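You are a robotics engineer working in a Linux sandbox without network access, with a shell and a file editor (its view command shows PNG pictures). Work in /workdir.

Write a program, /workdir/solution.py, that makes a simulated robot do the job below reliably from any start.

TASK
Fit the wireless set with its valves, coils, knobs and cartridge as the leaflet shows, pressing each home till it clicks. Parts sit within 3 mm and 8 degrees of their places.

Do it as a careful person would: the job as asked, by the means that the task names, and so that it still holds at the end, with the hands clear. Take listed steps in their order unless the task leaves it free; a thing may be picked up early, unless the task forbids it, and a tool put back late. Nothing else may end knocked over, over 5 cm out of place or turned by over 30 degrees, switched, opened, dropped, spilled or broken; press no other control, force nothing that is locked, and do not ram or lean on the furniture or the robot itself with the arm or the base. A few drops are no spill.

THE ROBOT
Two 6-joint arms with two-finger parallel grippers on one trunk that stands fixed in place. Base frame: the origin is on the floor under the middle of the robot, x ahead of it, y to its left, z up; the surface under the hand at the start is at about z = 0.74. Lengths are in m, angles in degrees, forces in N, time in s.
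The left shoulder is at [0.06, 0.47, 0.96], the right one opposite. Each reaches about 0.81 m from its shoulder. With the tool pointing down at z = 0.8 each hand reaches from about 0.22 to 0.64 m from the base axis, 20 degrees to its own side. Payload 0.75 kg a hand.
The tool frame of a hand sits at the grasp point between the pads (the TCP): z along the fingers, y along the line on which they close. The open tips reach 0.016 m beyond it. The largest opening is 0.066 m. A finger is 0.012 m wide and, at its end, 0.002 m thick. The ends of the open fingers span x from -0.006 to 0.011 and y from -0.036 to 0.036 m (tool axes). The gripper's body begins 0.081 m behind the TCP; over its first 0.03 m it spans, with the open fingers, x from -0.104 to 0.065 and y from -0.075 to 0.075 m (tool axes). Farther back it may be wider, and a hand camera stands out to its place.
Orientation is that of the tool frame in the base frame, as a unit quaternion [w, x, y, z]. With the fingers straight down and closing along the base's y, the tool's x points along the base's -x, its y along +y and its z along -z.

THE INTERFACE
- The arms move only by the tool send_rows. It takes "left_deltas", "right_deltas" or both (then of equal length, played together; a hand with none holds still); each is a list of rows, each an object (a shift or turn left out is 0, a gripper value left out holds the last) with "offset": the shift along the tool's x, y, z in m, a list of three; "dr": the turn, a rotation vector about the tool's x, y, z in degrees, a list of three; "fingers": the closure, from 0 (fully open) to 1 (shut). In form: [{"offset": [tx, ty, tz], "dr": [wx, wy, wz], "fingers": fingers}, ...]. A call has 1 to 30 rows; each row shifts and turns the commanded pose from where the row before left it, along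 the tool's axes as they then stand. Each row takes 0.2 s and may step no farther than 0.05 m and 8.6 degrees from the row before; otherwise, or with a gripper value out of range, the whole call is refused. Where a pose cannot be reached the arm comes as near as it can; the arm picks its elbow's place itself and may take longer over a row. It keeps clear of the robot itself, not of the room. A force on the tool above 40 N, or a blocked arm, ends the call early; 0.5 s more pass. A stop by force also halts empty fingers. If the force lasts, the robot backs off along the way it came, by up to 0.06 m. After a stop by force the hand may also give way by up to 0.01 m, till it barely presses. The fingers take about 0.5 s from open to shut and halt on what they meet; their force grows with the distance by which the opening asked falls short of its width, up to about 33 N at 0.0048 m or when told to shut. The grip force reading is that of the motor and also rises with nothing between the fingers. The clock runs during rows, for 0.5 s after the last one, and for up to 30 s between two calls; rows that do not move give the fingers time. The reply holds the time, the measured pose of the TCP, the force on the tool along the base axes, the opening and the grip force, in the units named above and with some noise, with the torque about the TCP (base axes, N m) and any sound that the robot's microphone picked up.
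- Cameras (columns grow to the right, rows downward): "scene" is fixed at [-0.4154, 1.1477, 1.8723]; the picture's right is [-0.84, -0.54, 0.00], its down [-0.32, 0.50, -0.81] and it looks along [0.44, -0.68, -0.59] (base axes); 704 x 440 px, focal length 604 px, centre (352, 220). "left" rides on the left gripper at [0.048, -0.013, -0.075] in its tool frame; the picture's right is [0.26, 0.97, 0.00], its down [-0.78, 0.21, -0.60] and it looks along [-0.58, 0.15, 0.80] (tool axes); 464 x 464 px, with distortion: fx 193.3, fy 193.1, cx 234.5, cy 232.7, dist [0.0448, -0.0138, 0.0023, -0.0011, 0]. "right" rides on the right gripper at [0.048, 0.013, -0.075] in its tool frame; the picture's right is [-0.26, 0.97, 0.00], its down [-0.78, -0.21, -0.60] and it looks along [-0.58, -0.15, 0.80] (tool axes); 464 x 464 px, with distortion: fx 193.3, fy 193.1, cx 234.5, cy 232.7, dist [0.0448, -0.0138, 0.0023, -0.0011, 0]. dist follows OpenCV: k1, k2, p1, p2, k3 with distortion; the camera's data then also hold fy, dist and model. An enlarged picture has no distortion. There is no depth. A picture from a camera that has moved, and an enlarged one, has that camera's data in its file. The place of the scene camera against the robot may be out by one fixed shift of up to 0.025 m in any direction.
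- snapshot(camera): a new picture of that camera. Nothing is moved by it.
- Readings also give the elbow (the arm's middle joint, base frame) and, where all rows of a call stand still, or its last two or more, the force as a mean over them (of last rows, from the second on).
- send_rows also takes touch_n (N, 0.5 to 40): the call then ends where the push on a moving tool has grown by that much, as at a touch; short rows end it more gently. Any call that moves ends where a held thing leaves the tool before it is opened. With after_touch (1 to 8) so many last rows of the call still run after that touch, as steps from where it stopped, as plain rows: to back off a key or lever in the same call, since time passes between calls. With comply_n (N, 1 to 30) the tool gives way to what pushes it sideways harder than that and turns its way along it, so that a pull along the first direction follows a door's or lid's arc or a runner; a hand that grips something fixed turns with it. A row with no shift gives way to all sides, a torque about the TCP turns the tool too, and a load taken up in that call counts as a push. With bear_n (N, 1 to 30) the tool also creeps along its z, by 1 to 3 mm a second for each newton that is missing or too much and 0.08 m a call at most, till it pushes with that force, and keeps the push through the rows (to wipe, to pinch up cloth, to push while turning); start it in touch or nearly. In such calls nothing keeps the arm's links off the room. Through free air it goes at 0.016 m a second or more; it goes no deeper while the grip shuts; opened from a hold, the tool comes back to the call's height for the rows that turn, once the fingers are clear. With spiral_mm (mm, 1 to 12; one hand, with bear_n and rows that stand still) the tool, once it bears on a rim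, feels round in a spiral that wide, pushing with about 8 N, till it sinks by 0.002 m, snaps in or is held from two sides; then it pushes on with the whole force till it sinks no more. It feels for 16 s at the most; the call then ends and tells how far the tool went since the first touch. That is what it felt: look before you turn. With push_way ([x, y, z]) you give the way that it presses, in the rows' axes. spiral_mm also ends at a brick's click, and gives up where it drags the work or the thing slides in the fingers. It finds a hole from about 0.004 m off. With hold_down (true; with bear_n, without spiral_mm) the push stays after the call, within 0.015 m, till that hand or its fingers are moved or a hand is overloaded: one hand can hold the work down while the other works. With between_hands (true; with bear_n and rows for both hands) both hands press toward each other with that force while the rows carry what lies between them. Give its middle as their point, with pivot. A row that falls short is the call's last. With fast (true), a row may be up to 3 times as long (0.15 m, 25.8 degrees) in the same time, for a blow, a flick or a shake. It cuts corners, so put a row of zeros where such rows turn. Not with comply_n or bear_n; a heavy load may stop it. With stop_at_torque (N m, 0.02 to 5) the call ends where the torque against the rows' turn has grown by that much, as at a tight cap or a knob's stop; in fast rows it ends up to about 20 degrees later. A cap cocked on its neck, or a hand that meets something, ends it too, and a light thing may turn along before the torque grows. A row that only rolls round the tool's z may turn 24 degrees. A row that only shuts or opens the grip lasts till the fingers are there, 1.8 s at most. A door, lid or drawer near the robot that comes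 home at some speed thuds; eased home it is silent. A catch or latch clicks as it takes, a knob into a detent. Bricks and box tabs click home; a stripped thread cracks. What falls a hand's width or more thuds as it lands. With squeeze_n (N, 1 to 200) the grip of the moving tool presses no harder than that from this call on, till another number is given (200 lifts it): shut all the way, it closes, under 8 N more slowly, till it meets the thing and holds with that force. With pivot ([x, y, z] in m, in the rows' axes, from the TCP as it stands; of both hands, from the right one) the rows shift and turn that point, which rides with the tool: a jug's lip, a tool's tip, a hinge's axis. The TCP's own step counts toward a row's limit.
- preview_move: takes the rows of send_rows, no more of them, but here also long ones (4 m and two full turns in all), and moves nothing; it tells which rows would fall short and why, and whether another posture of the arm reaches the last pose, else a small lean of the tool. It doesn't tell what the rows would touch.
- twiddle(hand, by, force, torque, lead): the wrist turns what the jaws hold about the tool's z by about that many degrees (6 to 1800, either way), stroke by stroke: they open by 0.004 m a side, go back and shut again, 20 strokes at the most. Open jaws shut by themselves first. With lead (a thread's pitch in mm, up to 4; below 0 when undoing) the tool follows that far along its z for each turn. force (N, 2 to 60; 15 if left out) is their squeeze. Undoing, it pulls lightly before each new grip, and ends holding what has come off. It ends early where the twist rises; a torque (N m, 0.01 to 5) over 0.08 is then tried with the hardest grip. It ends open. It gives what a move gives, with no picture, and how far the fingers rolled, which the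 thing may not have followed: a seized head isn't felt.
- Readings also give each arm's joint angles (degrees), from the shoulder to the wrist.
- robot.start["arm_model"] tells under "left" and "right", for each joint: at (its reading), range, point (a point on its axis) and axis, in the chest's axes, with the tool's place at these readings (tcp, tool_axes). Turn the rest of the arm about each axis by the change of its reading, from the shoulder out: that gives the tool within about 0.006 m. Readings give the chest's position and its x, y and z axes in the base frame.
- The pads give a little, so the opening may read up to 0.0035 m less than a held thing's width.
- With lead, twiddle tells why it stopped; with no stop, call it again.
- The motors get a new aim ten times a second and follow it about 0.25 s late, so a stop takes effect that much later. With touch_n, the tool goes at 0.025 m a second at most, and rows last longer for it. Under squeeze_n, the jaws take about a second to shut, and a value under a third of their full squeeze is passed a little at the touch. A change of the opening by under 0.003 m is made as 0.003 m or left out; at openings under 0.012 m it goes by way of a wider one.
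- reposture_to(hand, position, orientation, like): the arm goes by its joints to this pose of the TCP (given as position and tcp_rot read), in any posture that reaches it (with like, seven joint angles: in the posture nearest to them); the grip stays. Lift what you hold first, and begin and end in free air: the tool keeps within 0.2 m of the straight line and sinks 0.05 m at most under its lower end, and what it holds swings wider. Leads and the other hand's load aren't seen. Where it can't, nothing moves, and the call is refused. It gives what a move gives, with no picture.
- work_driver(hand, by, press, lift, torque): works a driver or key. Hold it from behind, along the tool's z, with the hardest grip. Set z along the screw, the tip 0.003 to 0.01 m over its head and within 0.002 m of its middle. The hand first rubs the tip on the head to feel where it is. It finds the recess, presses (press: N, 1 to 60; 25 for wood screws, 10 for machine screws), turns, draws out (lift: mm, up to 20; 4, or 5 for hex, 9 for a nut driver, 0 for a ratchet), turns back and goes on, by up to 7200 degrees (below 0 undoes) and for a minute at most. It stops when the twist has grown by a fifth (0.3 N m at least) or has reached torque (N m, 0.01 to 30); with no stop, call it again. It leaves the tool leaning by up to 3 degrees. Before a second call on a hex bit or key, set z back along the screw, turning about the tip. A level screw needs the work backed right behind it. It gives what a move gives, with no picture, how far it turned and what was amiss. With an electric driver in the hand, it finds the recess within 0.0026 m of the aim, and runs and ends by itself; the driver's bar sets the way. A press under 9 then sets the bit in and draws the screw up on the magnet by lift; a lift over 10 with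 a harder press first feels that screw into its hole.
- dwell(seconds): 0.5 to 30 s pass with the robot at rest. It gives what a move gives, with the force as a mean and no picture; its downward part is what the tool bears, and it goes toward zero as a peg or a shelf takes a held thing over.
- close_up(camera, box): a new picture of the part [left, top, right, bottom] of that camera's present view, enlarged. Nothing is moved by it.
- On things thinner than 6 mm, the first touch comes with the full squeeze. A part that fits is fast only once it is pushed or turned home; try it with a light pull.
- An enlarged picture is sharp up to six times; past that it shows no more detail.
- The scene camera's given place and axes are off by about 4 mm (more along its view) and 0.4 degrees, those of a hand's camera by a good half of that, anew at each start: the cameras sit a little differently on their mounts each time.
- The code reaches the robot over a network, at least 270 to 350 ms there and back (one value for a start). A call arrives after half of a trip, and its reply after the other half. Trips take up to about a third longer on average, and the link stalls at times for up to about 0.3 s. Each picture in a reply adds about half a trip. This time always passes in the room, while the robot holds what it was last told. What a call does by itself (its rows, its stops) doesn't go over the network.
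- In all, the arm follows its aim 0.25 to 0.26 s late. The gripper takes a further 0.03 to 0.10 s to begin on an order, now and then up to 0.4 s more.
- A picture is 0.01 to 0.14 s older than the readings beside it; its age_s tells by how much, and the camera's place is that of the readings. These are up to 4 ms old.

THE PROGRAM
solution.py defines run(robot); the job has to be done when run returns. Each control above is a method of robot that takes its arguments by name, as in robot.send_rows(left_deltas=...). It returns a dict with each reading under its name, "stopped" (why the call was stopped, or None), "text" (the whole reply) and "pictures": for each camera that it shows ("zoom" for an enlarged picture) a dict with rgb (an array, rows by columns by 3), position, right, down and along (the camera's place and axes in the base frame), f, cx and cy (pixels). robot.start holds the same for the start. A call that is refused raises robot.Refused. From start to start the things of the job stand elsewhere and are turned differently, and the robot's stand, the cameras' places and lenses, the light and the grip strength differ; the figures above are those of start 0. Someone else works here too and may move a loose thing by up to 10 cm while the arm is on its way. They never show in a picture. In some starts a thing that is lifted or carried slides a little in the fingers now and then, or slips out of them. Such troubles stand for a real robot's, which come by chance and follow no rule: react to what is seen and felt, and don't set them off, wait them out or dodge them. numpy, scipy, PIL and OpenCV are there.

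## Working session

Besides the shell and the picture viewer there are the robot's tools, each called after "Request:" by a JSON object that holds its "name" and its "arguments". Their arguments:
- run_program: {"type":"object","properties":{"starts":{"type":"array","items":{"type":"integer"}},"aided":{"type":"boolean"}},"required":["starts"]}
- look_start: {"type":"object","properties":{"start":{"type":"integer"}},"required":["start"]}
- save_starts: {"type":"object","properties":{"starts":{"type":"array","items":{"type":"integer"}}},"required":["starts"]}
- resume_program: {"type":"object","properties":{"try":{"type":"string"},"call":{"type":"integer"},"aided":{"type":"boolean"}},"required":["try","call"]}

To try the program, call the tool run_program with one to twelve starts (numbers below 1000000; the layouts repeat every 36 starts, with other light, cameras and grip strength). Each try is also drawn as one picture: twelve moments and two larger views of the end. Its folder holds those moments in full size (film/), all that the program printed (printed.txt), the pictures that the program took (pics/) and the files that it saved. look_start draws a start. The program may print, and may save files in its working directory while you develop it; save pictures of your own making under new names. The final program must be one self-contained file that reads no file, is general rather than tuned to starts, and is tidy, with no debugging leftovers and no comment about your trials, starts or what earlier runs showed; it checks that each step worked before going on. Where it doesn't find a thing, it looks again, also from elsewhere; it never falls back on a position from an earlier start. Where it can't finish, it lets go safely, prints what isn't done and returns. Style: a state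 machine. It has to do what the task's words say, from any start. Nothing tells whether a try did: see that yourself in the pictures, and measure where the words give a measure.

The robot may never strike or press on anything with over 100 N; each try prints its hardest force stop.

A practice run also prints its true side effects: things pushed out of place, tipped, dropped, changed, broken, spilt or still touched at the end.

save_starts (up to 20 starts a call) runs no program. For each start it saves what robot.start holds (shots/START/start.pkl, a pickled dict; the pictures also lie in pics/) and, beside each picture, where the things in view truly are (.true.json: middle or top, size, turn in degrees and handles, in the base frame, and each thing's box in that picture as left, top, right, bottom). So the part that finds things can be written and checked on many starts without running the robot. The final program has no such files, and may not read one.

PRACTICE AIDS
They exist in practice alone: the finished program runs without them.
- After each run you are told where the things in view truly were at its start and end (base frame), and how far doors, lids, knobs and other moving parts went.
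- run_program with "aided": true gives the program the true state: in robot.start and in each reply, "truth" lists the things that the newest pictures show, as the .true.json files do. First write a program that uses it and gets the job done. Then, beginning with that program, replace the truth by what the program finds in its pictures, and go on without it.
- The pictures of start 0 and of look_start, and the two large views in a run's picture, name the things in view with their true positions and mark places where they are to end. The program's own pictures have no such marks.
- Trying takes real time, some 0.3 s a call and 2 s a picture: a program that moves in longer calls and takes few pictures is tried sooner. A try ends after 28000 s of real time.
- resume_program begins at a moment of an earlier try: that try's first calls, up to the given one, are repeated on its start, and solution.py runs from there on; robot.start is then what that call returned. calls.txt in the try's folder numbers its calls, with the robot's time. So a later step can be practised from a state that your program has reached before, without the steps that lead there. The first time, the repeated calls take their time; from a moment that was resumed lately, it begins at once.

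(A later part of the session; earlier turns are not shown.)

Request:
{"name": "run_program", "arguments": {"starts": [2,15,4,5,9,10]}}

```text
start 2: the program ran to its end; ended at 1446 s after 1019 calls; force stops 0; side effects: none; picture: runs/038_start2/film.png
truly, at the start (base frame, m): wireless set middle [0.49, -0.154, 0.782], turned 177.0 degrees; radio valve middle [0.367, -0.448, 0.758], turned 111.0 degrees; radio valve middle [0.331, -0.389, 0.758], turned 71.0 degrees; radio valve middle [0.432, -0.327, 0.758], turned -180.0 degrees; red coil middle [0.347, 0.101, 0.749], turned -141.0 degrees; green coil middle [0.616, -0.011, 0.749], turned -110.0 degrees; tuning knob middle [0.31, 0.24, 0.751], turned -35.0 degrees; tuning knob middle [0.451, 0.088, 0.751], turned -104.0 degrees; yellow cartridge middle [0.57, -0.333, 0.746], turned 108.0 degrees; coil block middle [0.545, 0.164, 0.752], turned -90.0 degrees; cartridge rest middle [0.431, -0.446, 0.746], turned -90.0 degrees
truly, at the end (base frame, m): wireless set middle [0.49, -0.154, 0.782], turned 177.0 degrees; radio valve middle [0.358, -0.196, 0.857], turned 177.0 degrees; radio valve middle [0.433, -0.2, 0.857], turned 177.0 degrees; radio valve middle [0.507, -0.205, 0.857], turned -93.0 degrees; red coil middle [0.64, -0.206, 0.847], turned 178.0 degrees; green coil middle [0.591, -0.204, 0.847], turned 178.0 degrees; tuning knob middle [0.597, -0.114, 0.821], turned -7.0 degrees; tuning knob middle [0.387, -0.103, 0.821], turned 162.0 degrees; yellow cartridge middle [0.492, -0.109, 0.816], turned -3.0 degrees; cartridge rest middle [0.431, -0.446, 0.746], turned -90.0 degrees; wooden key middle [0.395, 0.643, 0.747], turned -85.0 degrees

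start 15: the program ran to its end; ended at 1320 s after 874 calls; force stops 0; side effects: none; picture: runs/038_start15/film.png
truly, at the start (base frame, m): wireless set middle [0.472, -0.003, 0.782], turned -179.0 degrees; radio valve middle [0.695, -0.456, 0.758], turned -12.0 degrees; radio valve middle [0.562, -0.229, 0.758], turned 148.0 degrees; radio valve middle [0.539, -0.344, 0.758], turned 119.0 degrees; red coil middle [0.44, 0.185, 0.749], turned -56.0 degrees; green coil middle [0.618, 0.295, 0.749], turned -64.0 degrees; tuning knob middle [0.637, 0.187, 0.751], turned -112.0 degrees; tuning knob middle [0.312, 0.179, 0.751], turned -126.0 degrees; yellow cartridge middle [0.354, -0.275, 0.746], turned -142.0 degrees; cartridge rest middle [0.43, -0.346, 0.746], turned -90.0 degrees; coil block middle [0.545, 0.264, 0.752], turned -90.0 degrees; valve block middle [0.597, -0.418, 0.752], turned -101.0 degrees
truly, at the end (base frame, m): wireless set middle [0.472, -0.003, 0.782], turned -179.0 degrees; radio valve middle [0.418, -0.053, 0.857], turned 91.0 degrees; radio valve middle [0.494, -0.053, 0.857], turned -89.0 degrees; radio valve middle [0.344, -0.057, 0.858], turned -89.0 degrees; red coil middle [0.625, -0.045, 0.847], turned -179.0 degrees; green coil middle [0.576, -0.046, 0.847], turned -178.0 degrees; tuning knob middle [0.576, 0.044, 0.821], turned -118.0 degrees; tuning knob middle [0.366, 0.04, 0.821], turned 61.0 degrees; cartridge rest middle [0.43, -0.346, 0.746], turned -90.0 degrees

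start 4: the program ran to its end; ended at 1233 s after 884 calls; force stops 0; side effects: none; picture: runs/038_start4/film.png
truly, at the start (base frame, m): wireless set middle [0.359, -0.089, 0.782], turned 91.0 degrees; radio valve middle [0.453, -0.584, 0.758], turned 135.0 degrees; radio valve middle [0.366, -0.486, 0.758], turned -134.0 degrees; radio valve middle [0.574, -0.228, 0.758], turned 113.0 degrees; red coil middle [0.503, 0.339, 0.749], turned 33.0 degrees; green coil middle [0.541, -0.066, 0.749], turned -119.0 degrees; tuning knob middle [0.603, 0.194, 0.751], turned 136.0 degrees; tuning knob middle [0.547, 0.063, 0.751], turned 94.0 degrees; yellow cartridge middle [0.347, -0.336, 0.746], turned 19.0 degrees; coil block middle [0.495, 0.214, 0.752], turned -90.0 degrees; cartridge rest middle [0.38, -0.396, 0.746], turned -90.0 degrees; valve block middle [0.49, -0.431, 0.752], turned -90.0 degrees; leaflet middle [0.751, -0.071, 0.873], turned -90.0 degrees
truly, at the end (base frame, m): wireless set middle [0.358, -0.088, 0.782], turned 91.0 degrees; radio valve middle [0.308, -0.109, 0.857], turned -89.0 degrees; radio valve middle [0.307, -0.034, 0.857], turned -179.0 degrees; radio valve middle [0.306, 0.041, 0.857], turned -179.0 degrees; red coil middle [0.315, -0.241, 0.847], turned 91.0 degrees; green coil middle [0.314, -0.192, 0.847], turned -90.0 degrees; tuning knob middle [0.404, -0.193, 0.821], turned 136.0 degrees; tuning knob middle [0.401, 0.017, 0.821], turned -14.0 degrees; yellow cartridge middle [0.403, -0.088, 0.816], turned -89.0 degrees; cartridge rest middle [0.38, -0.396, 0.746], turned -90.0 degrees; valve block middle [0.49, -0.431, 0.752], turned -90.0 degrees

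start 5: the program ran to its end; ended at 1180 s after 819 calls; force stops 0; side effects: none; picture: runs/038_start5/film.png
truly, at the start (base frame, m): wireless set middle [0.416, -0.092, 0.782], turned 176.0 degrees; radio valve middle [0.292, -0.288, 0.758], turned 115.0 degrees; radio valve middle [0.414, -0.381, 0.758], turned -27.0 degrees; radio valve middle [0.405, -0.527, 0.757], turned -166.0 degrees; red coil middle [0.378, 0.34, 0.749], turned -97.0 degrees; green coil middle [0.509, 0.244, 0.749], turned -3.0 degrees; tuning knob middle [0.325, 0.196, 0.751], turned -54.0 degrees; tuning knob middle [0.567, 0.138, 0.751], turned 108.0 degrees; yellow cartridge middle [0.554, -0.381, 0.746], turned -115.0 degrees; coil block middle [0.427, 0.194, 0.752], turned -88.0 degrees; cartridge rest middle [0.374, -0.345, 0.746], turned -93.0 degrees; valve block middle [0.473, -0.419, 0.752], turned -88.0 degrees
truly, at the end (base frame, m): wireless set middle [0.416, -0.092, 0.782], turned 176.0 degrees; radio valve middle [0.283, -0.133, 0.857], turned 176.0 degrees; radio valve middle [0.358, -0.14, 0.858], turned 176.0 degrees; radio valve middle [0.433, -0.144, 0.857], turned 86.0 degrees; red coil middle [0.565, -0.148, 0.847], turned 177.0 degrees; green coil middle [0.516, -0.145, 0.847], turned 176.0 degrees; tuning knob middle [0.315, -0.04, 0.821], turned 105.0 degrees; tuning knob middle [0.524, -0.055, 0.821], turned 137.0 degrees; yellow cartridge middle [0.418, -0.047, 0.816], turned -4.0 degrees; cartridge rest middle [0.339, -0.338, 0.746], turned -107.0 degrees; valve block middle [0.473, -0.419, 0.752], turned -88.0 degrees

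start 9: the program ran to its end; ended at 1514 s after 974 calls; force stops 0; side effects: none; picture: runs/038_start9/film.png
truly, at the start (base frame, m): wireless set middle [0.44, -0.146, 0.782], turned -90.0 degrees; radio valve middle [0.635, -0.613, 0.758], turned -69.0 degrees; radio valve middle [0.604, -0.151, 0.758], turned -42.0 degrees; radio valve middle [0.386, -0.593, 0.758], turned 95.0 degrees; red coil middle [0.369, 0.278, 0.749], turned 77.0 degrees; green coil middle [0.29, 0.122, 0.749], turned -120.0 degrees; tuning knob middle [0.249, -0.107, 0.751], turned 55.0 degrees; tuning knob middle [0.604, 0.001, 0.751], turned 169.0 degrees; yellow cartridge middle [0.616, -0.249, 0.746], turned 142.0 degrees; coil block middle [0.495, 0.164, 0.752], turned -90.0 degrees; cartridge rest middle [0.38, -0.446, 0.746], turned -90.0 degrees; valve block middle [0.562, -0.491, 0.752], turned -85.0 degrees
truly, at the end (base frame, m): wireless set middle [0.437, -0.145, 0.782], turned -89.0 degrees; radio valve middle [0.489, -0.274, 0.857], turned -179.0 degrees; radio valve middle [0.488, -0.2, 0.857], turned -89.0 degrees; radio valve middle [0.486, -0.125, 0.857], turned -89.0 degrees; red coil middle [0.48, 0.007, 0.847], turned 91.0 degrees; green coil middle [0.48, -0.042, 0.847], turned 93.0 degrees; tuning knob middle [0.394, -0.251, 0.821], turned -28.0 degrees; tuning knob middle [0.39, -0.041, 0.821], turned 111.0 degrees; yellow cartridge middle [0.392, -0.146, 0.816], turned 91.0 degrees; cartridge rest middle [0.38, -0.446, 0.746], turned -90.0 degrees; wooden key middle [0.345, 0.643, 0.747], turned -85.0 degrees

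start 10: the program ran to its end; ended at 1045 s after 742 calls; force stops 0; side effects: none; picture: runs/038_start10/film.png
truly, at the start (base frame, m): wireless set middle [0.39, -0.096, 0.782], turned -90.0 degrees; radio valve middle [0.365, -0.532, 0.758], turned -164.0 degrees; radio valve middle [0.493, -0.368, 0.758], turned -118.0 degrees; radio valve middle [0.255, -0.326, 0.758], turned -11.0 degrees; red coil middle [0.499, 0.196, 0.749], turned -155.0 degrees; green coil middle [0.239, 0.011, 0.749], turned 59.0 degrees; tuning knob middle [0.55, -0.071, 0.751], turned -174.0 degrees; tuning knob middle [0.282, 0.206, 0.751], turned -160.0 degrees; yellow cartridge middle [0.348, -0.462, 0.746], turned 45.0 degrees; cartridge rest middle [0.33, -0.396, 0.746], turned -90.0 degrees; valve block middle [0.429, -0.429, 0.752], turned -80.0 degrees; coil block middle [0.415, 0.246, 0.752], turned -88.0 degrees; leaflet middle [0.71, -0.136, 0.873], turned -88.0 degrees
truly, at the end (base frame, m): wireless set middle [0.39, -0.096, 0.782], turned -90.0 degrees; radio valve middle [0.44, -0.151, 0.857], turned 90.0 degrees; radio valve middle [0.439, -0.225, 0.857], turned -180.0 degrees; radio valve middle [0.439, -0.076, 0.857], turned 180.0 degrees; red coil middle [0.435, 0.056, 0.847], turned 90.0 degrees; green coil middle [0.435, 0.007, 0.847], turned 89.0 degrees; tuning knob middle [0.345, -0.201, 0.821], turned 70.0 degrees; tuning knob middle [0.345, 0.009, 0.821], turned 120.0 degrees; yellow cartridge middle [0.345, -0.096, 0.816], turned -90.0 degrees; cartridge rest middle [0.33, -0.396, 0.746], turned -90.0 degrees; valve block middle [0.429, -0.429, 0.752], turned -80.0 degrees
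```

```bash
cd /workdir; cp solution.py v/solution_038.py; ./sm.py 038
```

```text
038_start2  CrS Crep* Klepp*SSS >Kl_ Krep* Rrep* ~Gl~S >Gl_ Greep* Vrepepe×10_ Vr !right arm was stopped:  8 (right hand): held thing left tool; commande!S Vreepp*(z3.2 m0.17) Vreep×5*(z1.8 m0.44) Vrepp* I(z3.6 m0.55)(z0.7 m0.47) cpu161 | 
038_start4  Creppp(z1.8 m0.88 no)P(z4. m0.80 no) Kleppp* Klepp* Gr_ Grepp*SSS Rleepe×4p* >Vr_ Vr !right arm was stopped:  8 (right hand): held thing left tool; commande!S Vreepp*(z3.2 m0.45) Vreepp* Vreppepp* I(z2.9 m0.46)(z3.7 m0.71) cpu139 | 
038_start5  Creep×5(z2.9 m0.76 no)P(z2.8 m0.81 no) Klep* Klepp* >Rl_ >Rr_ Rrep* !no way to fit green coil! >Gl_ Grep* ~Vr~S Vreepp* Vreepp* Vreepp* I cpu145 | 
038_start9  Creep×4(z1. m0.78 no)P(z9.1 m0.54 no)(z6.6 m0.68) Kl ~Kl~S Kl !fingers missed knob! ~Kl~S Klep* KrS Krep×4* Gle×4p* >Rlep* Vreepp* ~Vr~ Vrepp*(z-0.1 m0.36)S×12 Vr !right arm was stopped:  6 (right hand): held thing left tool; commande!S Vreepp* I(z3.3 m0.56)(z3.7 m0.61) cpu247 | 
038_start10  Cre* Kr !knob has moved! Kr Kreeppp* Klepp* >Gl_ Glep* >Rl_ Rlep* Vrepp* >Vr_ Vreepp* Vreppp* I cpu130 | 
038_start15  Cr Cre* Klepp* Klepp* >Rl_ Rleep×4(z2.4 m0.78 no)P(z2. m0.81 no) >Gl_ Gleeppp* >Vr_ >Vr_ Vreepp* Vr !right arm was stopped:  9 (right hand): held thing left tool; commande!S Vreepeppp*(z2.9 m0.39) Vrep*(z3.7 m0.54) I(z3.2 m0.46) cpu152 | 
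```

```bash
cd /workdir && wc -l src/*.py solution.py && cat build.sh
```

```text
   133 src/a_geom.py
   297 src/b_shapes.py
   260 src/c_models.py
   265 src/d_arm.py
    54 src/dev0.py
    20 src/dev1.py
    17 src/e1.py
    30 src/e10.py
    10 src/e11.py
    21 src/e12.py
    19 src/e13.py
    23 src/e14.py
    37 src/e2.py
    10 src/e3.py
    27 src/e4.py
    16 src/e5.py
    28 src/e6.py
    11 src/e7.py
    14 src/e8.py
    18 src/e9.py
   103 src/e_find.py
   246 src/e_scene.py
   315 src/f_plan.py
   432 src/g_job.py
    27 src/kin.py
    25 src/x1.py
    25 src/x2.py
    21 src/x3.py
    59 src/zdev.py
  2110 solution.py
  4673 total
#!/bin/bash
# build.sh [final]
cd /workdir; cat src/[a-h]_*.py > solution.py; [ "$1" = final ] || cat src/zdev.py >> solution.py; python3 -c "import ast;ast.parse(open('solution.py').read())"
```

```bash
cd /workdir && cat src/g_job.py
```

```text
# ---------------------------------------------------------------- the job

PARKED = np.array([0, -20, 95, 0, 100, 0]) * DEG
LOOKOUTS = [(0.32, 0.08, 1.04, 0, 0), (0.47, 0.12, 1.06, 20, -25), (0.48, 0.33, 1.04, 8, 0), (0.33, 0.33, 1.03, 0, 0)]
SEARCH_POINTS = box((0.3, 0.48, 0.66), (0, -0.2, 0.2, -0.4, 0.4, -0.58), (TABLE_Z,))
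SEARCH_ROUNDS, MOST_SETBACKS, ENTRY_TRIES = 3, 40, 12


class Job:
    """The state machine: each state is a method that returns the next one."""

    def __init__(self, robot):
        self.arms = [Arm(robot, "left"), Arm(robot, "right")]
        self.scene = Scene(self.arms)
        self.move = self.held = None
        self.leads, self.inspected, self.searches, self.setbacks = [], set(), 0, 0

    def run(self):
        state = self.survey
        while state:
            try:
                say('STATE', state.__name__, 't=%.0f' % self.arm.time)
                state = state()
            except Trouble as trouble:
                say('TROUBLE', trouble)
                self.arm.mishaps.append(self.arm.tool)
                self.setbacks += 1
                if self.setbacks < MOST_SETBACKS:
                    state = self.recover
                else:
                    print(f"Giving up: {trouble}.")
                    state = self.finish if self.setbacks < MOST_SETBACKS + 3 else None
        for seat in self.scene.seats:
            if not seat.home:
                print(f"Not done: a {seat.kind.name} is not pressed home.")

    # ---- states

    def survey(self):
        """Look over the whole table with both hands' cameras."""
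        for arm, goal in self.lookouts(self.arms):
            self.travel(arm, goal)
            self.scene.observe(arm)
        say('bounds', self.scene.bounds / MM, *['\n   %s %s %.2f' % (t.kind.name, t.middle / MM, t.merit) for t in self.scene.things])
        return self.plan

    def plan(self):
        """Choose the next move of the leaflet's first unfinished step."""
        scene = self.scene
        for point in self.arms[0].pops + self.arms[1].pops:
            min(scene.seats, key=lambda seat: norm(scene.place_of(seat)[:2, 3] - point[:2])).home = False
        self.arms[0].pops, self.arms[1].pops = [], []
        self.leads = [(kind, point) for kind, point in self.leads if scene.lacks(kind)]
        seats = scene.next_seats()
        if not seats:
            return self.inspect
        if any(seat.thing for seat in seats):
            return self.push_home
        things = [thing for kind in {seat.kind for seat in seats} for thing in scene.loose(kind)]
        if self.leads or not things or not scene.calibration.places:
            return self.search
        self.move = Planner(scene, self.arms, things, seats).next_move()
        say('MOVE', self.move.thing.kind.name, self.move.arm.side, '%.1f' % self.move.cost, self.move.thing.middle / MM, 'drag %s' % (self.move.way / MM) if isinstance(self.move, Drag) else 'transfer' if self.move.spot is not None else '')
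        return self.drag if isinstance(self.move, Drag) else self.approach

    def search(self):
        """Look for what is missing: first where it was last, then all over the table, each round from another side."""
        lap, index = divmod(self.searches, len(SEARCH_POINTS))
        if lap >= SEARCH_ROUNDS:
            print("Giving up: a part cannot be found.")
            return self.finish
        self.searches += not self.leads
        point = self.leads.pop()[1] if self.leads else SEARCH_POINTS[index]
        if self.face(point, lap + len(self.leads)):
            self.scene.observe(self.arm, [kind for kind in PARTS if self.scene.lacks(kind)])
        return self.plan

    def approach(self):
        """Hover over the part, make sure that it is still there, and settle on the grip."""
        move, scene = self.move, self.scene
        grip = move.thing.T @ move.grip
        self.travel(move.arm, moved(grip, HOVER * way_up(grip)))
        self.arm.grip(move.opening)
        scene.observe(self.arm)
        if not (move.thing in scene.things and scene.confirm(self.arm, move.thing)):
            self.lose(move.thing)
            return self.plan
        self.move = Planner(scene, self.arms, [move.thing], [move.seat]).next_move(move)
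        step = to_step(inverse(grip) @ move.thing.T @ self.move.grip)
        near = self.move.arm is move.arm and norm(step[:3]) < 25 * MM and norm(step[3:]) < 25 * DEG
        say('   grip', self.move.arm.side, '%.1f' % self.move.cost, 'opening %.0f' % (self.move.opening / MM), 'tilt %.0f' % (np.arccos(-(move.thing.T @ self.move.grip)[2, 2]) / DEG), near)
        self.setbacks += 0 if near else 0.5
        return self.grasp if near or self.setbacks > MOST_SETBACKS else self.approach

    def drag(self):
        """Draw a part out of a tight or far place with the fingertips."""
        arm, move, thing, scene = self.move.arm, self.move, self.move.thing, self.scene
        self.travel(arm, moved(move.touch, thing.middle + HOVER * UP))
        self.setbacks += 0.5
        arm.grip(OPEN / 2)
        before = thing.middle
        if not scene.confirm(arm, thing):
            self.lose(thing)
        if thing not in scene.things or norm(thing.middle - before) > 15 * MM:
            return self.plan
        arm.grip(0)
        for height in (25, 12, 5, 0):
            miss = arm.steer(FINGERTIPS, apply(move.touch, FINGERTIPS) + thing.middle + height * MM * UP, free=height > 4)
        say('   on handle', miss / MM, arm.force)
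        arm.draw(FINGERTIPS, drag_path(arm, arm.tool, move.way), thing.kind.handle[2])
        say('   drawn', arm.force)
        arm.rise(HOVER)
        thing.fix(lambda: np.eye(4), moved(thing.T, 0.7 * move.way))
        self.lose(thing)
        return self.plan

    def grasp(self):
        """Take the part, lift it and see how it sits in the fingers."""
        arm, move, thing = self.arm, self.move, self.move.thing
        arm.grip(move.opening)
        grip = thing.T @ move.grip
        arm.straight(moved(grip, 24 * MM * way_up(grip)))
        before = thing.middle
        if not self.scene.confirm(arm, thing) or norm(thing.middle - before) > 12 * MM:
            raise Trouble(f"the {thing.kind.name} has moved")
        grip = thing.T @ move.grip
        for height in (15 * MM, 8 * MM, 3 * MM, 0):
            miss = arm.steer(np.zeros(3), grip[:3, 3] + height * way_up(grip), free=height > 5 * MM)
        say('at grip', mm(inverse(grip) @ arm.tool), arm.force)
        arm.grip(0)
        say('width %.1f %.1f' % (arm.width / MM, move.width / MM))
        if abs(arm.width + 1 * MM - move.width) > 4.5 * MM:
            arm.grip(move.opening)
            raise Trouble(f"the fingers missed the {thing.kind.name}")
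        thing.fix(lambda: arm.tool, thing.T)
        self.held, self.searches, arm.clicked = thing, 0, False
        arm.straight(moved(arm.tool, HOVER * way_up(grip)))
        self.check_hold()
        return self.carry if move.spot is None else self.lay_down

    def carry(self):
        """Bring the part over its seat, turned in the way that suits the arm best."""
        thing, scene = self.held, self.scene
        self.move.radio = None
        place = scene.place_of(self.move.seat)
        goals = place @ thing.kind.symmetry @ inverse(thing.local)
        costs = seat_costs(scene.room(without=thing), self.arm, goals, self.move.width, place)
        say('   seat cost %.1f' % costs.min())
        slant = np.arccos(inverse(thing.local)[thing.kind.axis, 2])
        if not np.isfinite(costs.min()) or not thing.kind.slants[0] < slant < thing.kind.slants[1]:
            return self.lay_down
        self.travel(self.arm, moved(goals[costs.argmin()], HOVER * UP))
        self.check_hold()
        return self.enter

    def enter(self):
        """Set the part onto the mouth of its seat; if it rests on the rim, lift it and aim anew."""
        arm, move, thing, kind = self.arm, self.move, self.held, self.held.kind
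        move.tries += 1
        if move.tries > ENTRY_TRIES:
            arm.mishaps.append(arm.tool)
            return self.lay_down
        place = self.sight_seat()
        if move.tries == 1 or norm(to_step(inverse(place) @ thing.T)[3:]) > 2 * DEG:
            arm.straight(moved(place @ inverse(thing.local), (kind.travel + 16 * MM) * UP))
            place = self.sight_seat()
        slant = arm.slant()
        for heights in ((12, 8), (5, 2, -1)):
            tip, mouth = apply(thing.local, kind.tip), apply(place, kind.tip) + kind.travel * UP + move.bias - move.drift
            for height in heights:
                miss = arm.steer(tip, mouth + height * MM * (UP + slant), free=height > 0)
                say('   h', height, miss / MM, arm.force)
            if height < 0:
                arm.press(tip, 4)
            place = self.sight_seat()
        off = apply(thing.T, kind.tip) - apply(place, kind.tip) - kind.travel * UP
        sight = apply(thing.T, kind.tip) - (arm.tool @ arm.mount)[:3, 3]
        on_rim, in_mouth = (sight * (off[2] + depth) / sight[2] for depth in (0, kind.mouth))
        say('   ENTRY', kind.name, move.tries, off / MM, 'aside', (off - on_rim)[:2] / MM, (off - in_mouth)[:2] / MM, 'bias', move.bias / MM)
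        move.landing = (off, on_rim) if abs(off[2]) < 4 * MM else (move.bias, move.bias)
        sunk = off[2] - move.bias[2] < -1.5 * MM and norm(off[:2]) < 4 * MM
        if sunk or min(norm((off - error)[:2]) for error in (on_rim, in_mouth)) < kind.catch:
            return self.press
        return self.lift_off

    def lift_off(self):
        """Take the part off the rim; the height at which it seemed to rest there tells how far its depth is misjudged."""
        move = self.move
        move.entered = False
        off, on_rim = move.landing
        move.drift += 0.35 * np.clip(off - move.bias, -2 * MM, 2 * MM) * (1, 1, 0)
        move.bias += 0.6 * (on_rim - move.bias)
        self.arm.ease_off(max(0, move.radio[2, 3] + move.seat.local[2, 3] + self.held.kind.travel - self.held.T[2, 3]) + 14 * MM)
        return self.enter

    def press(self):
        """Press the part on till it clicks, setting it upright whenever it has given way."""
        arm, move, thing, kind = self.arm, self.move, self.held, self.held.kind
        gripped, lowest, stalls = apply(thing.local, kind.middle), kind.travel + (move.landing[0] - move.bias)[2], 0
        aside = np.zeros(3)
        while stalls < 3:
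            tip = apply(thing.local, kind.tip)
            arm.bear_down(tip, 25 + 3 * (stalls > 0 and move.entered), 2 * MM, aside)
            place = self.sight_seat()
            height, lean = thing.T[2, 3] - place[2, 3] - move.bias[2], thing.T[:3, kind.axis] - place[:3, kind.axis]
            stalls, lowest = (stalls + 1) * (height > lowest - 0.8 * MM), min(lowest, height)
            lever = arm.tool[2, 3] - apply(arm.tool, tip)[2]
            move.entered = height < kind.travel - kind.mouth - 1.5 * MM or kind is CARTRIDGE
            say('   PRESSED height %.1f tilt %.1f slid %.1f' % (height / MM, norm(lean) / DEG, norm(apply(thing.local, kind.middle) - gripped) / MM), arm.clicked)
            if arm.clicked:
                break
            if stalls and not move.entered or lever < 0.03 and norm(lean) > 6 * DEG:
                return self.lift_off
            if norm(apply(thing.local, kind.middle) - gripped) > 4 * MM and move.entered:
                break
            aside = -lean * lever * (lever > 0.03)
            if norm(aside) > 1.2 * MM:
                aside = -arm.steer(np.zeros(3), arm.tool[:3, 3] + aside, free=False)
        arm.press(tip, 0)
        return self.let_go

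    def let_go(self):
        """Leave the part standing in its seat, and see how it stands."""
        arm, move, seat, thing = self.arm, self.move, self.move.seat, self.held
        self.scene.put(thing, seat, inverse(move.radio @ seat.local) @ thing.T)
        self.held = None
        arm.grip(move.width + 12 * MM)
        arm.straight(moved(arm.tool, HOVER * UP))
        seat.home = arm.clicked
        self.check_seat(seat, move.radio)
        return self.plan

    def push_home(self):
        """Push a part that stands in its seat home with the fingertips."""
        scene = self.scene
        seat = next(seat for seat in scene.next_seats() if seat.thing)
        arm, goal = push_pose(scene, self.arms, seat)
        self.travel(arm, moved(goal, 35 * MM * UP))
        arm.grip(seat.kind.push_width)
        arm.straight(moved(goal, 18 * MM * UP))
        seat.pushes += 1
        thing, kind, radio = seat.thing, seat.kind, self.check_seat(seat)
        top, seated_top = apply(radio @ thing.local, kind.top), apply(radio @ seat.local, kind.top)
        for height in (12, 7, 3, 0):
            arm.steer(FINGERTIPS, top + height * MM * UP, free=height > 4)
        arm.clicked = False
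        arm.bear_down(FINGERTIPS, 31, top[2] - seated_top[2] + 7 * MM, np.clip(seated_top - top, -4 * MM, 4 * MM))
        seat.home, height = arm.clicked, apply(arm.tool, FINGERTIPS)[2] - seated_top[2]
        say('   PUSHED height %.1f' % (height / MM), arm.clicked)
        arm.ease_off(25 * MM)
        self.check_seat(seat, radio)
        if not seat.home and (height < -6 * MM or seat.pushes > 2):
            scene.vacate(seat)
            self.setbacks += 1
            if height < -6 * MM:
                self.lose(thing)
        return self.plan

    def lay_down(self):
        """Put the part on the table, where it can be taken better."""
        arm, thing, scene = self.arm, self.held, self.scene
        goal = lay_pose(scene, arm, thing, self.move)
        self.travel(arm, moved(goal, HOVER * way_up(goal)))
        self.check_hold()
        arm.straight(moved(goal, 18 * MM * way_up(goal)))
        for height in range(12, -12, -2):
            miss = arm.steer(np.zeros(3), goal[:3, 3] + height * MM * UP, free=height > 7)
            say('   lay', height, miss / MM, arm.force)
            if miss[2] > (2.5 if height < 7 else 6) * MM:
                break
        arm.grip(self.move.width + 16 * MM)
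        self.held = None
        thing.fix(lambda: np.eye(4), thing.T)
        arm.straight(moved(arm.tool, HOVER * way_up(goal)))
        self.setbacks += 0.5
        if not scene.confirm(arm, thing):
            self.lose(thing)
        return self.plan

    def inspect(self):
        """Look once more at every seat."""
        for seat in self.scene.seats:
            if seat not in self.inspected:
                self.inspected.add(seat)
                if self.face(self.scene.place_of(seat)[:3, 3], 0):
                    self.check_seat(seat)
        return self.plan if self.scene.next_seats() else self.finish

    def recover(self):
        """Get clear after a setback, and go on with what the hand still holds."""
        arm, move = self.arm, self.move
        if self.held and (move.entered or arm.clicked and move.radio is not None):
            return self.let_go
        if self.held:
            arm.grip(0)
        if self.held and arm.width < move.width - 7 * MM:
            self.lose(self.held)
            self.held = None
        if not self.held:
            arm.grip(min(arm.width + 12 * MM, OPEN))
        if arm.halted:
            arm.retreat()
        if self.scene.room(without=self.held).clearance(arm, arm.q[None], arm.width)[0] < 0.04:
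            arm.rise(HOVER)
        if not self.scene.calibration.places:
            return self.survey
        if self.scene.doubted:
            return self.relocate
        if not self.held:
            return self.plan
        move.setbacks += 1
        return self.carry if move.spot is None and move.setbacks < 3 else self.lay_down

    def relocate(self):
        """Look for the set from higher up."""
        self.scene.doubted = False
        for arm, goal in self.lookouts([self.arm] if self.held else self.arms):
            self.travel(arm, goal)
            if self.scene.sight_set(arm.look()):
                break
        return self.recover

    def finish(self):
        """Leave nothing in the hands and take them clear of the work."""
        if self.held and self.setbacks <= MOST_SETBACKS + 1:
            self.lay_down()
        for arm in self.arms:
            self.park(arm)
        return None

    # ---- what the states share

    @staticmethod
    def lookouts(arms):
        """Tool poses from which these arms' cameras overlook their side of the table."""
        for arm in arms:
            side = np.sign(arm.shoulder[1])
            for x, y, z, tilt, yaw in LOOKOUTS:
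                y = side * y - (0.06 if y > 0.2 else 0.03) * (side < 0)
                yield arm, pose(leaning(tilt, turns(2, side * yaw)), (x, y, z))

    def park(self, arm):
        if np.abs(arm.q - PARKED).max() > 10 * DEG:
            arm.glide(self.scene.room().route(arm, PARKED, arm.width))

    def travel(self, arm, goal):
        """Move one arm to a tool pose, with the other one out of the way."""
        if arm is not self.arm or not self.scene.things:
            self.arm = self.arms[arm is self.arms[0]]
            self.park(self.arm)
        self.arm, load = arm, np.zeros((0, 4))
        if self.held:
            load = np.c_[apply(self.held.local, self.held.kind.balls[:, :3]), self.held.kind.balls[:, 3]]
        arm.glide(self.scene.room(without=self.held).route(arm, arm.joints_for(goal), arm.width, load))
        say('   arrived', (arm.tool[:3, 3] - goal[:3, 3]) / MM)

    def face(self, point, variant):
        """Point a camera at a place, if any arm can."""
        arm, goal = lookout(self.scene, self.arms, point, variant)
        if arm:
            self.travel(arm, goal)
            arm.grip(OPEN)
        return arm is not None

    def lose(self, thing):
        """Forget where a part is, and note where to look for it first."""
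        self.leads = [(thing.kind, thing.middle * (1, 1, 0) + TABLE_Z * UP)] * 3
        self.scene.things = [other for other in self.scene.things if other is not thing]

    def check_hold(self):
        """Measure how the part sits in the fingers."""
        arm, thing, kind = self.arm, self.held, self.held.kind
        if arm.width < self.move.width - 7 * MM:
            raise Trouble(f"the {kind.name} slipped out")
        view = arm.look(thing.middle, 1.2 * kind.size + 0.02)
        others, frame = self.scene.others(view, thing), pose(arm.tool[:3, :3], thing.middle)
        fit = match([view], kind, thing.T, (4, 2.5, 4, 3, 7, 3), others, frame, kind is KNOB)
        if merit(fit) < 0.62:
            fit = max(fit, match([view], kind, thing.T, (9, 3, 9, 8, 20, 8), others, frame, kind is not VALVE), key=merit)
        say('held', view.n, mm(inverse(frame) @ fit.T @ inverse(thing.T) @ frame), 'merit %.2f' % merit(fit))
        overlay('held', view, [(kind.shape, fit.T, others)])
        if merit(fit) > 0.3:
            thing.fix(thing.base, fit.T)

    def sight_seat(self):
        """The seat's pose as the camera shows it now, turned to suit the held part, which is measured too."""
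        arm, thing, seat, scene = self.arm, self.held, self.move.seat, self.scene
        kind = thing.kind
        if arm.width < self.move.width - 7 * MM:
            raise Trouble(f"the {kind.name} slipped out")
        views, radio = scene.sight_round(arm, apply(scene.place_of(seat), kind.tip) + 0.02 * UP, 0.1, self.move.radio)
        self.move.radio = radio
        others = scene.others(views[0], thing, radio)
        spread = np.r_[np.array([3, 2, 3]) * MM, np.array([3, 5, 3]) * DEG]
        fit = Fit(views, kind.shape, thing.T, spread, others, 2 * MM, pose(arm.tool[:3, :3], thing.middle))
        pins, in_sight = fit.support_of(kind.marks)
        if kind is VALVE and (pins < 0.3 or in_sight < 8) and thing.T[2, 3] > (radio @ seat.local)[2, 3] + kind.travel + 4 * MM:
            fit = match(views, kind, fit.T, (2, 2, 2, 2, 2, 2), others)
            say('   respun %.2f %d' % (pins, in_sight), mm(inverse(thing.T) @ fit.T), fit.support_of(kind.marks))
        if fit.support < 0.5:
            self.check_hold()
        else:
            thing.fix(thing.base, fit.T)
        for v in views:
            overlay('seat', v, [(kind.shape, thing.T, others), (RADIO.shape, radio, scene.others(v, RADIO))])
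        places = radio @ seat.local @ kind.symmetry
        place = places[np.argmax(likeness_of_turns(places, thing.T))]
        say('   off', views[1].n, mm(inverse(place) @ thing.T), 'sup %.2f' % fit.support, 'force', arm.force)
        return place

    def check_seat(self, seat, radio=None):
        """Measure how the part stands in its seat, and give the set's pose; one that stands proud is not home."""
        scene, thing, kind = self.scene, seat.thing, seat.kind
        views, radio = scene.sight_round(self.arm, thing.middle, 1.3 * kind.size + 0.02, radio)
        others, place = scene.others(views[0], thing, radio), radio @ seat.local
        fit = match_seated(views, kind, place, others)
        if merit(fit) < 0.5:
            fit = max(fit, match(views[::-1], kind, radio @ thing.local, (1.5, 1.5, 4, 4, 4, 2), others, place), key=merit)
        off = to_step(inverse(place) @ fit.T)
        say('   CHECK', kind.name, views[1].n, mm(inverse(place) @ fit.T), 'merit %.2f' % merit(fit), 'clicked', seat.home)
        overlay('check', views[1], [(kind.shape, fit.T, others), (RADIO.shape, radio, scene.others(views[1], RADIO))])
        if merit(fit) > 0.5 and norm(off[:2]) < 3 * MM:
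            scene.put(thing, seat, inverse(place) @ fit.T)
            seat.home &= off[2] < 9 * MM
        return radio


def run(robot):
    Job(robot).run()
```

```bash
cd /workdir && ./build.sh && cmp solution.py v/solution_038.py; cat sm.py tr.sh
```

```text
#!/usr/bin/env python3
import sys,glob,re
for d in sorted(glob.glob('/workdir/runs/%s_*'%sys.argv[1]),key=lambda s:int(s.split('start')[1])):
    o=[];n=0;last=''
    for l in open(d+'/trace.txt'):
        w=l.split()
        if not w: continue
        if w[0]=='MOVE': t=('>' if 'transfer' in l else '~' if 'drag' in l else '')+w[1][0].upper()+re.search('left|right',l).group()[0]; o.append(' '+t)
        elif w[0]=='ENTRY': o.append('e')
        elif w[0]=='PRESSED': o.append('*' if 'True' in l else 'p')
        elif w[0]=='STATE' and w[1] in('push_home','search','relocate','inspect','lay_down','drag'): o.append({'push_home':'P','search':'S','relocate':'L','inspect':' I','lay_down':'_','drag':'~'}[w[1]])
        elif w[0]=='CHECK':
            v=re.findall(r'-?\d+\.\d*',l.split('[')[1].split(']')[0]);m=float(l.split('merit')[1].split()[0])
            if m<.5 or abs(float(v[2]))>3 or 'False' in l: o.append('(z%s m%.2f%s)'%(v[2],m,'' if 'True' in l else ' no'))
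        elif w[0]=='TROUBLE': o.append(' !'+re.sub('the | commanded.*|stopped in row','',l[8:].strip())[:70]+'!')
        elif w[0]=='reply' and('thud' in l or 'pop' in l): o.append('[%s]'%('thud' if 'thud' in l else 'pop'))
        elif w[0]=='cpu': o.append(' cpu%.0f'%float(w[1]))
    s=re.sub(r'(.)\1{3,}',lambda m:'%s×%d'%(m.group(1),len(m.group(0))),''.join(o));s=re.sub(r'(( ![^!]*!)\2{2,})',lambda m:'%s×%d'%(m.group(2),len(m.group(1))//len(m.group(2))),s)
    print(d.split('/')[-1],s,'|',open(d+'/printed.txt').read().strip().replace('\n',' / ')[-600:])
#!/bin/bash
# tr.sh run [extra grep -v pattern]
grep -v "^  measure\|calib\|^   set\|^   h \|STATE\|^   off\|arrived\|^   lay\|^   [a-z ]* \[.*\] [01]\.[0-9][0-9] *$\|planner\|seat cost 0\|  reply \['heard: snap${2:+\\|$2}" /workdir/runs/$1/trace.txt | sed 's/  */ /g; s/\[ /[/g' | cut -c1-170
```

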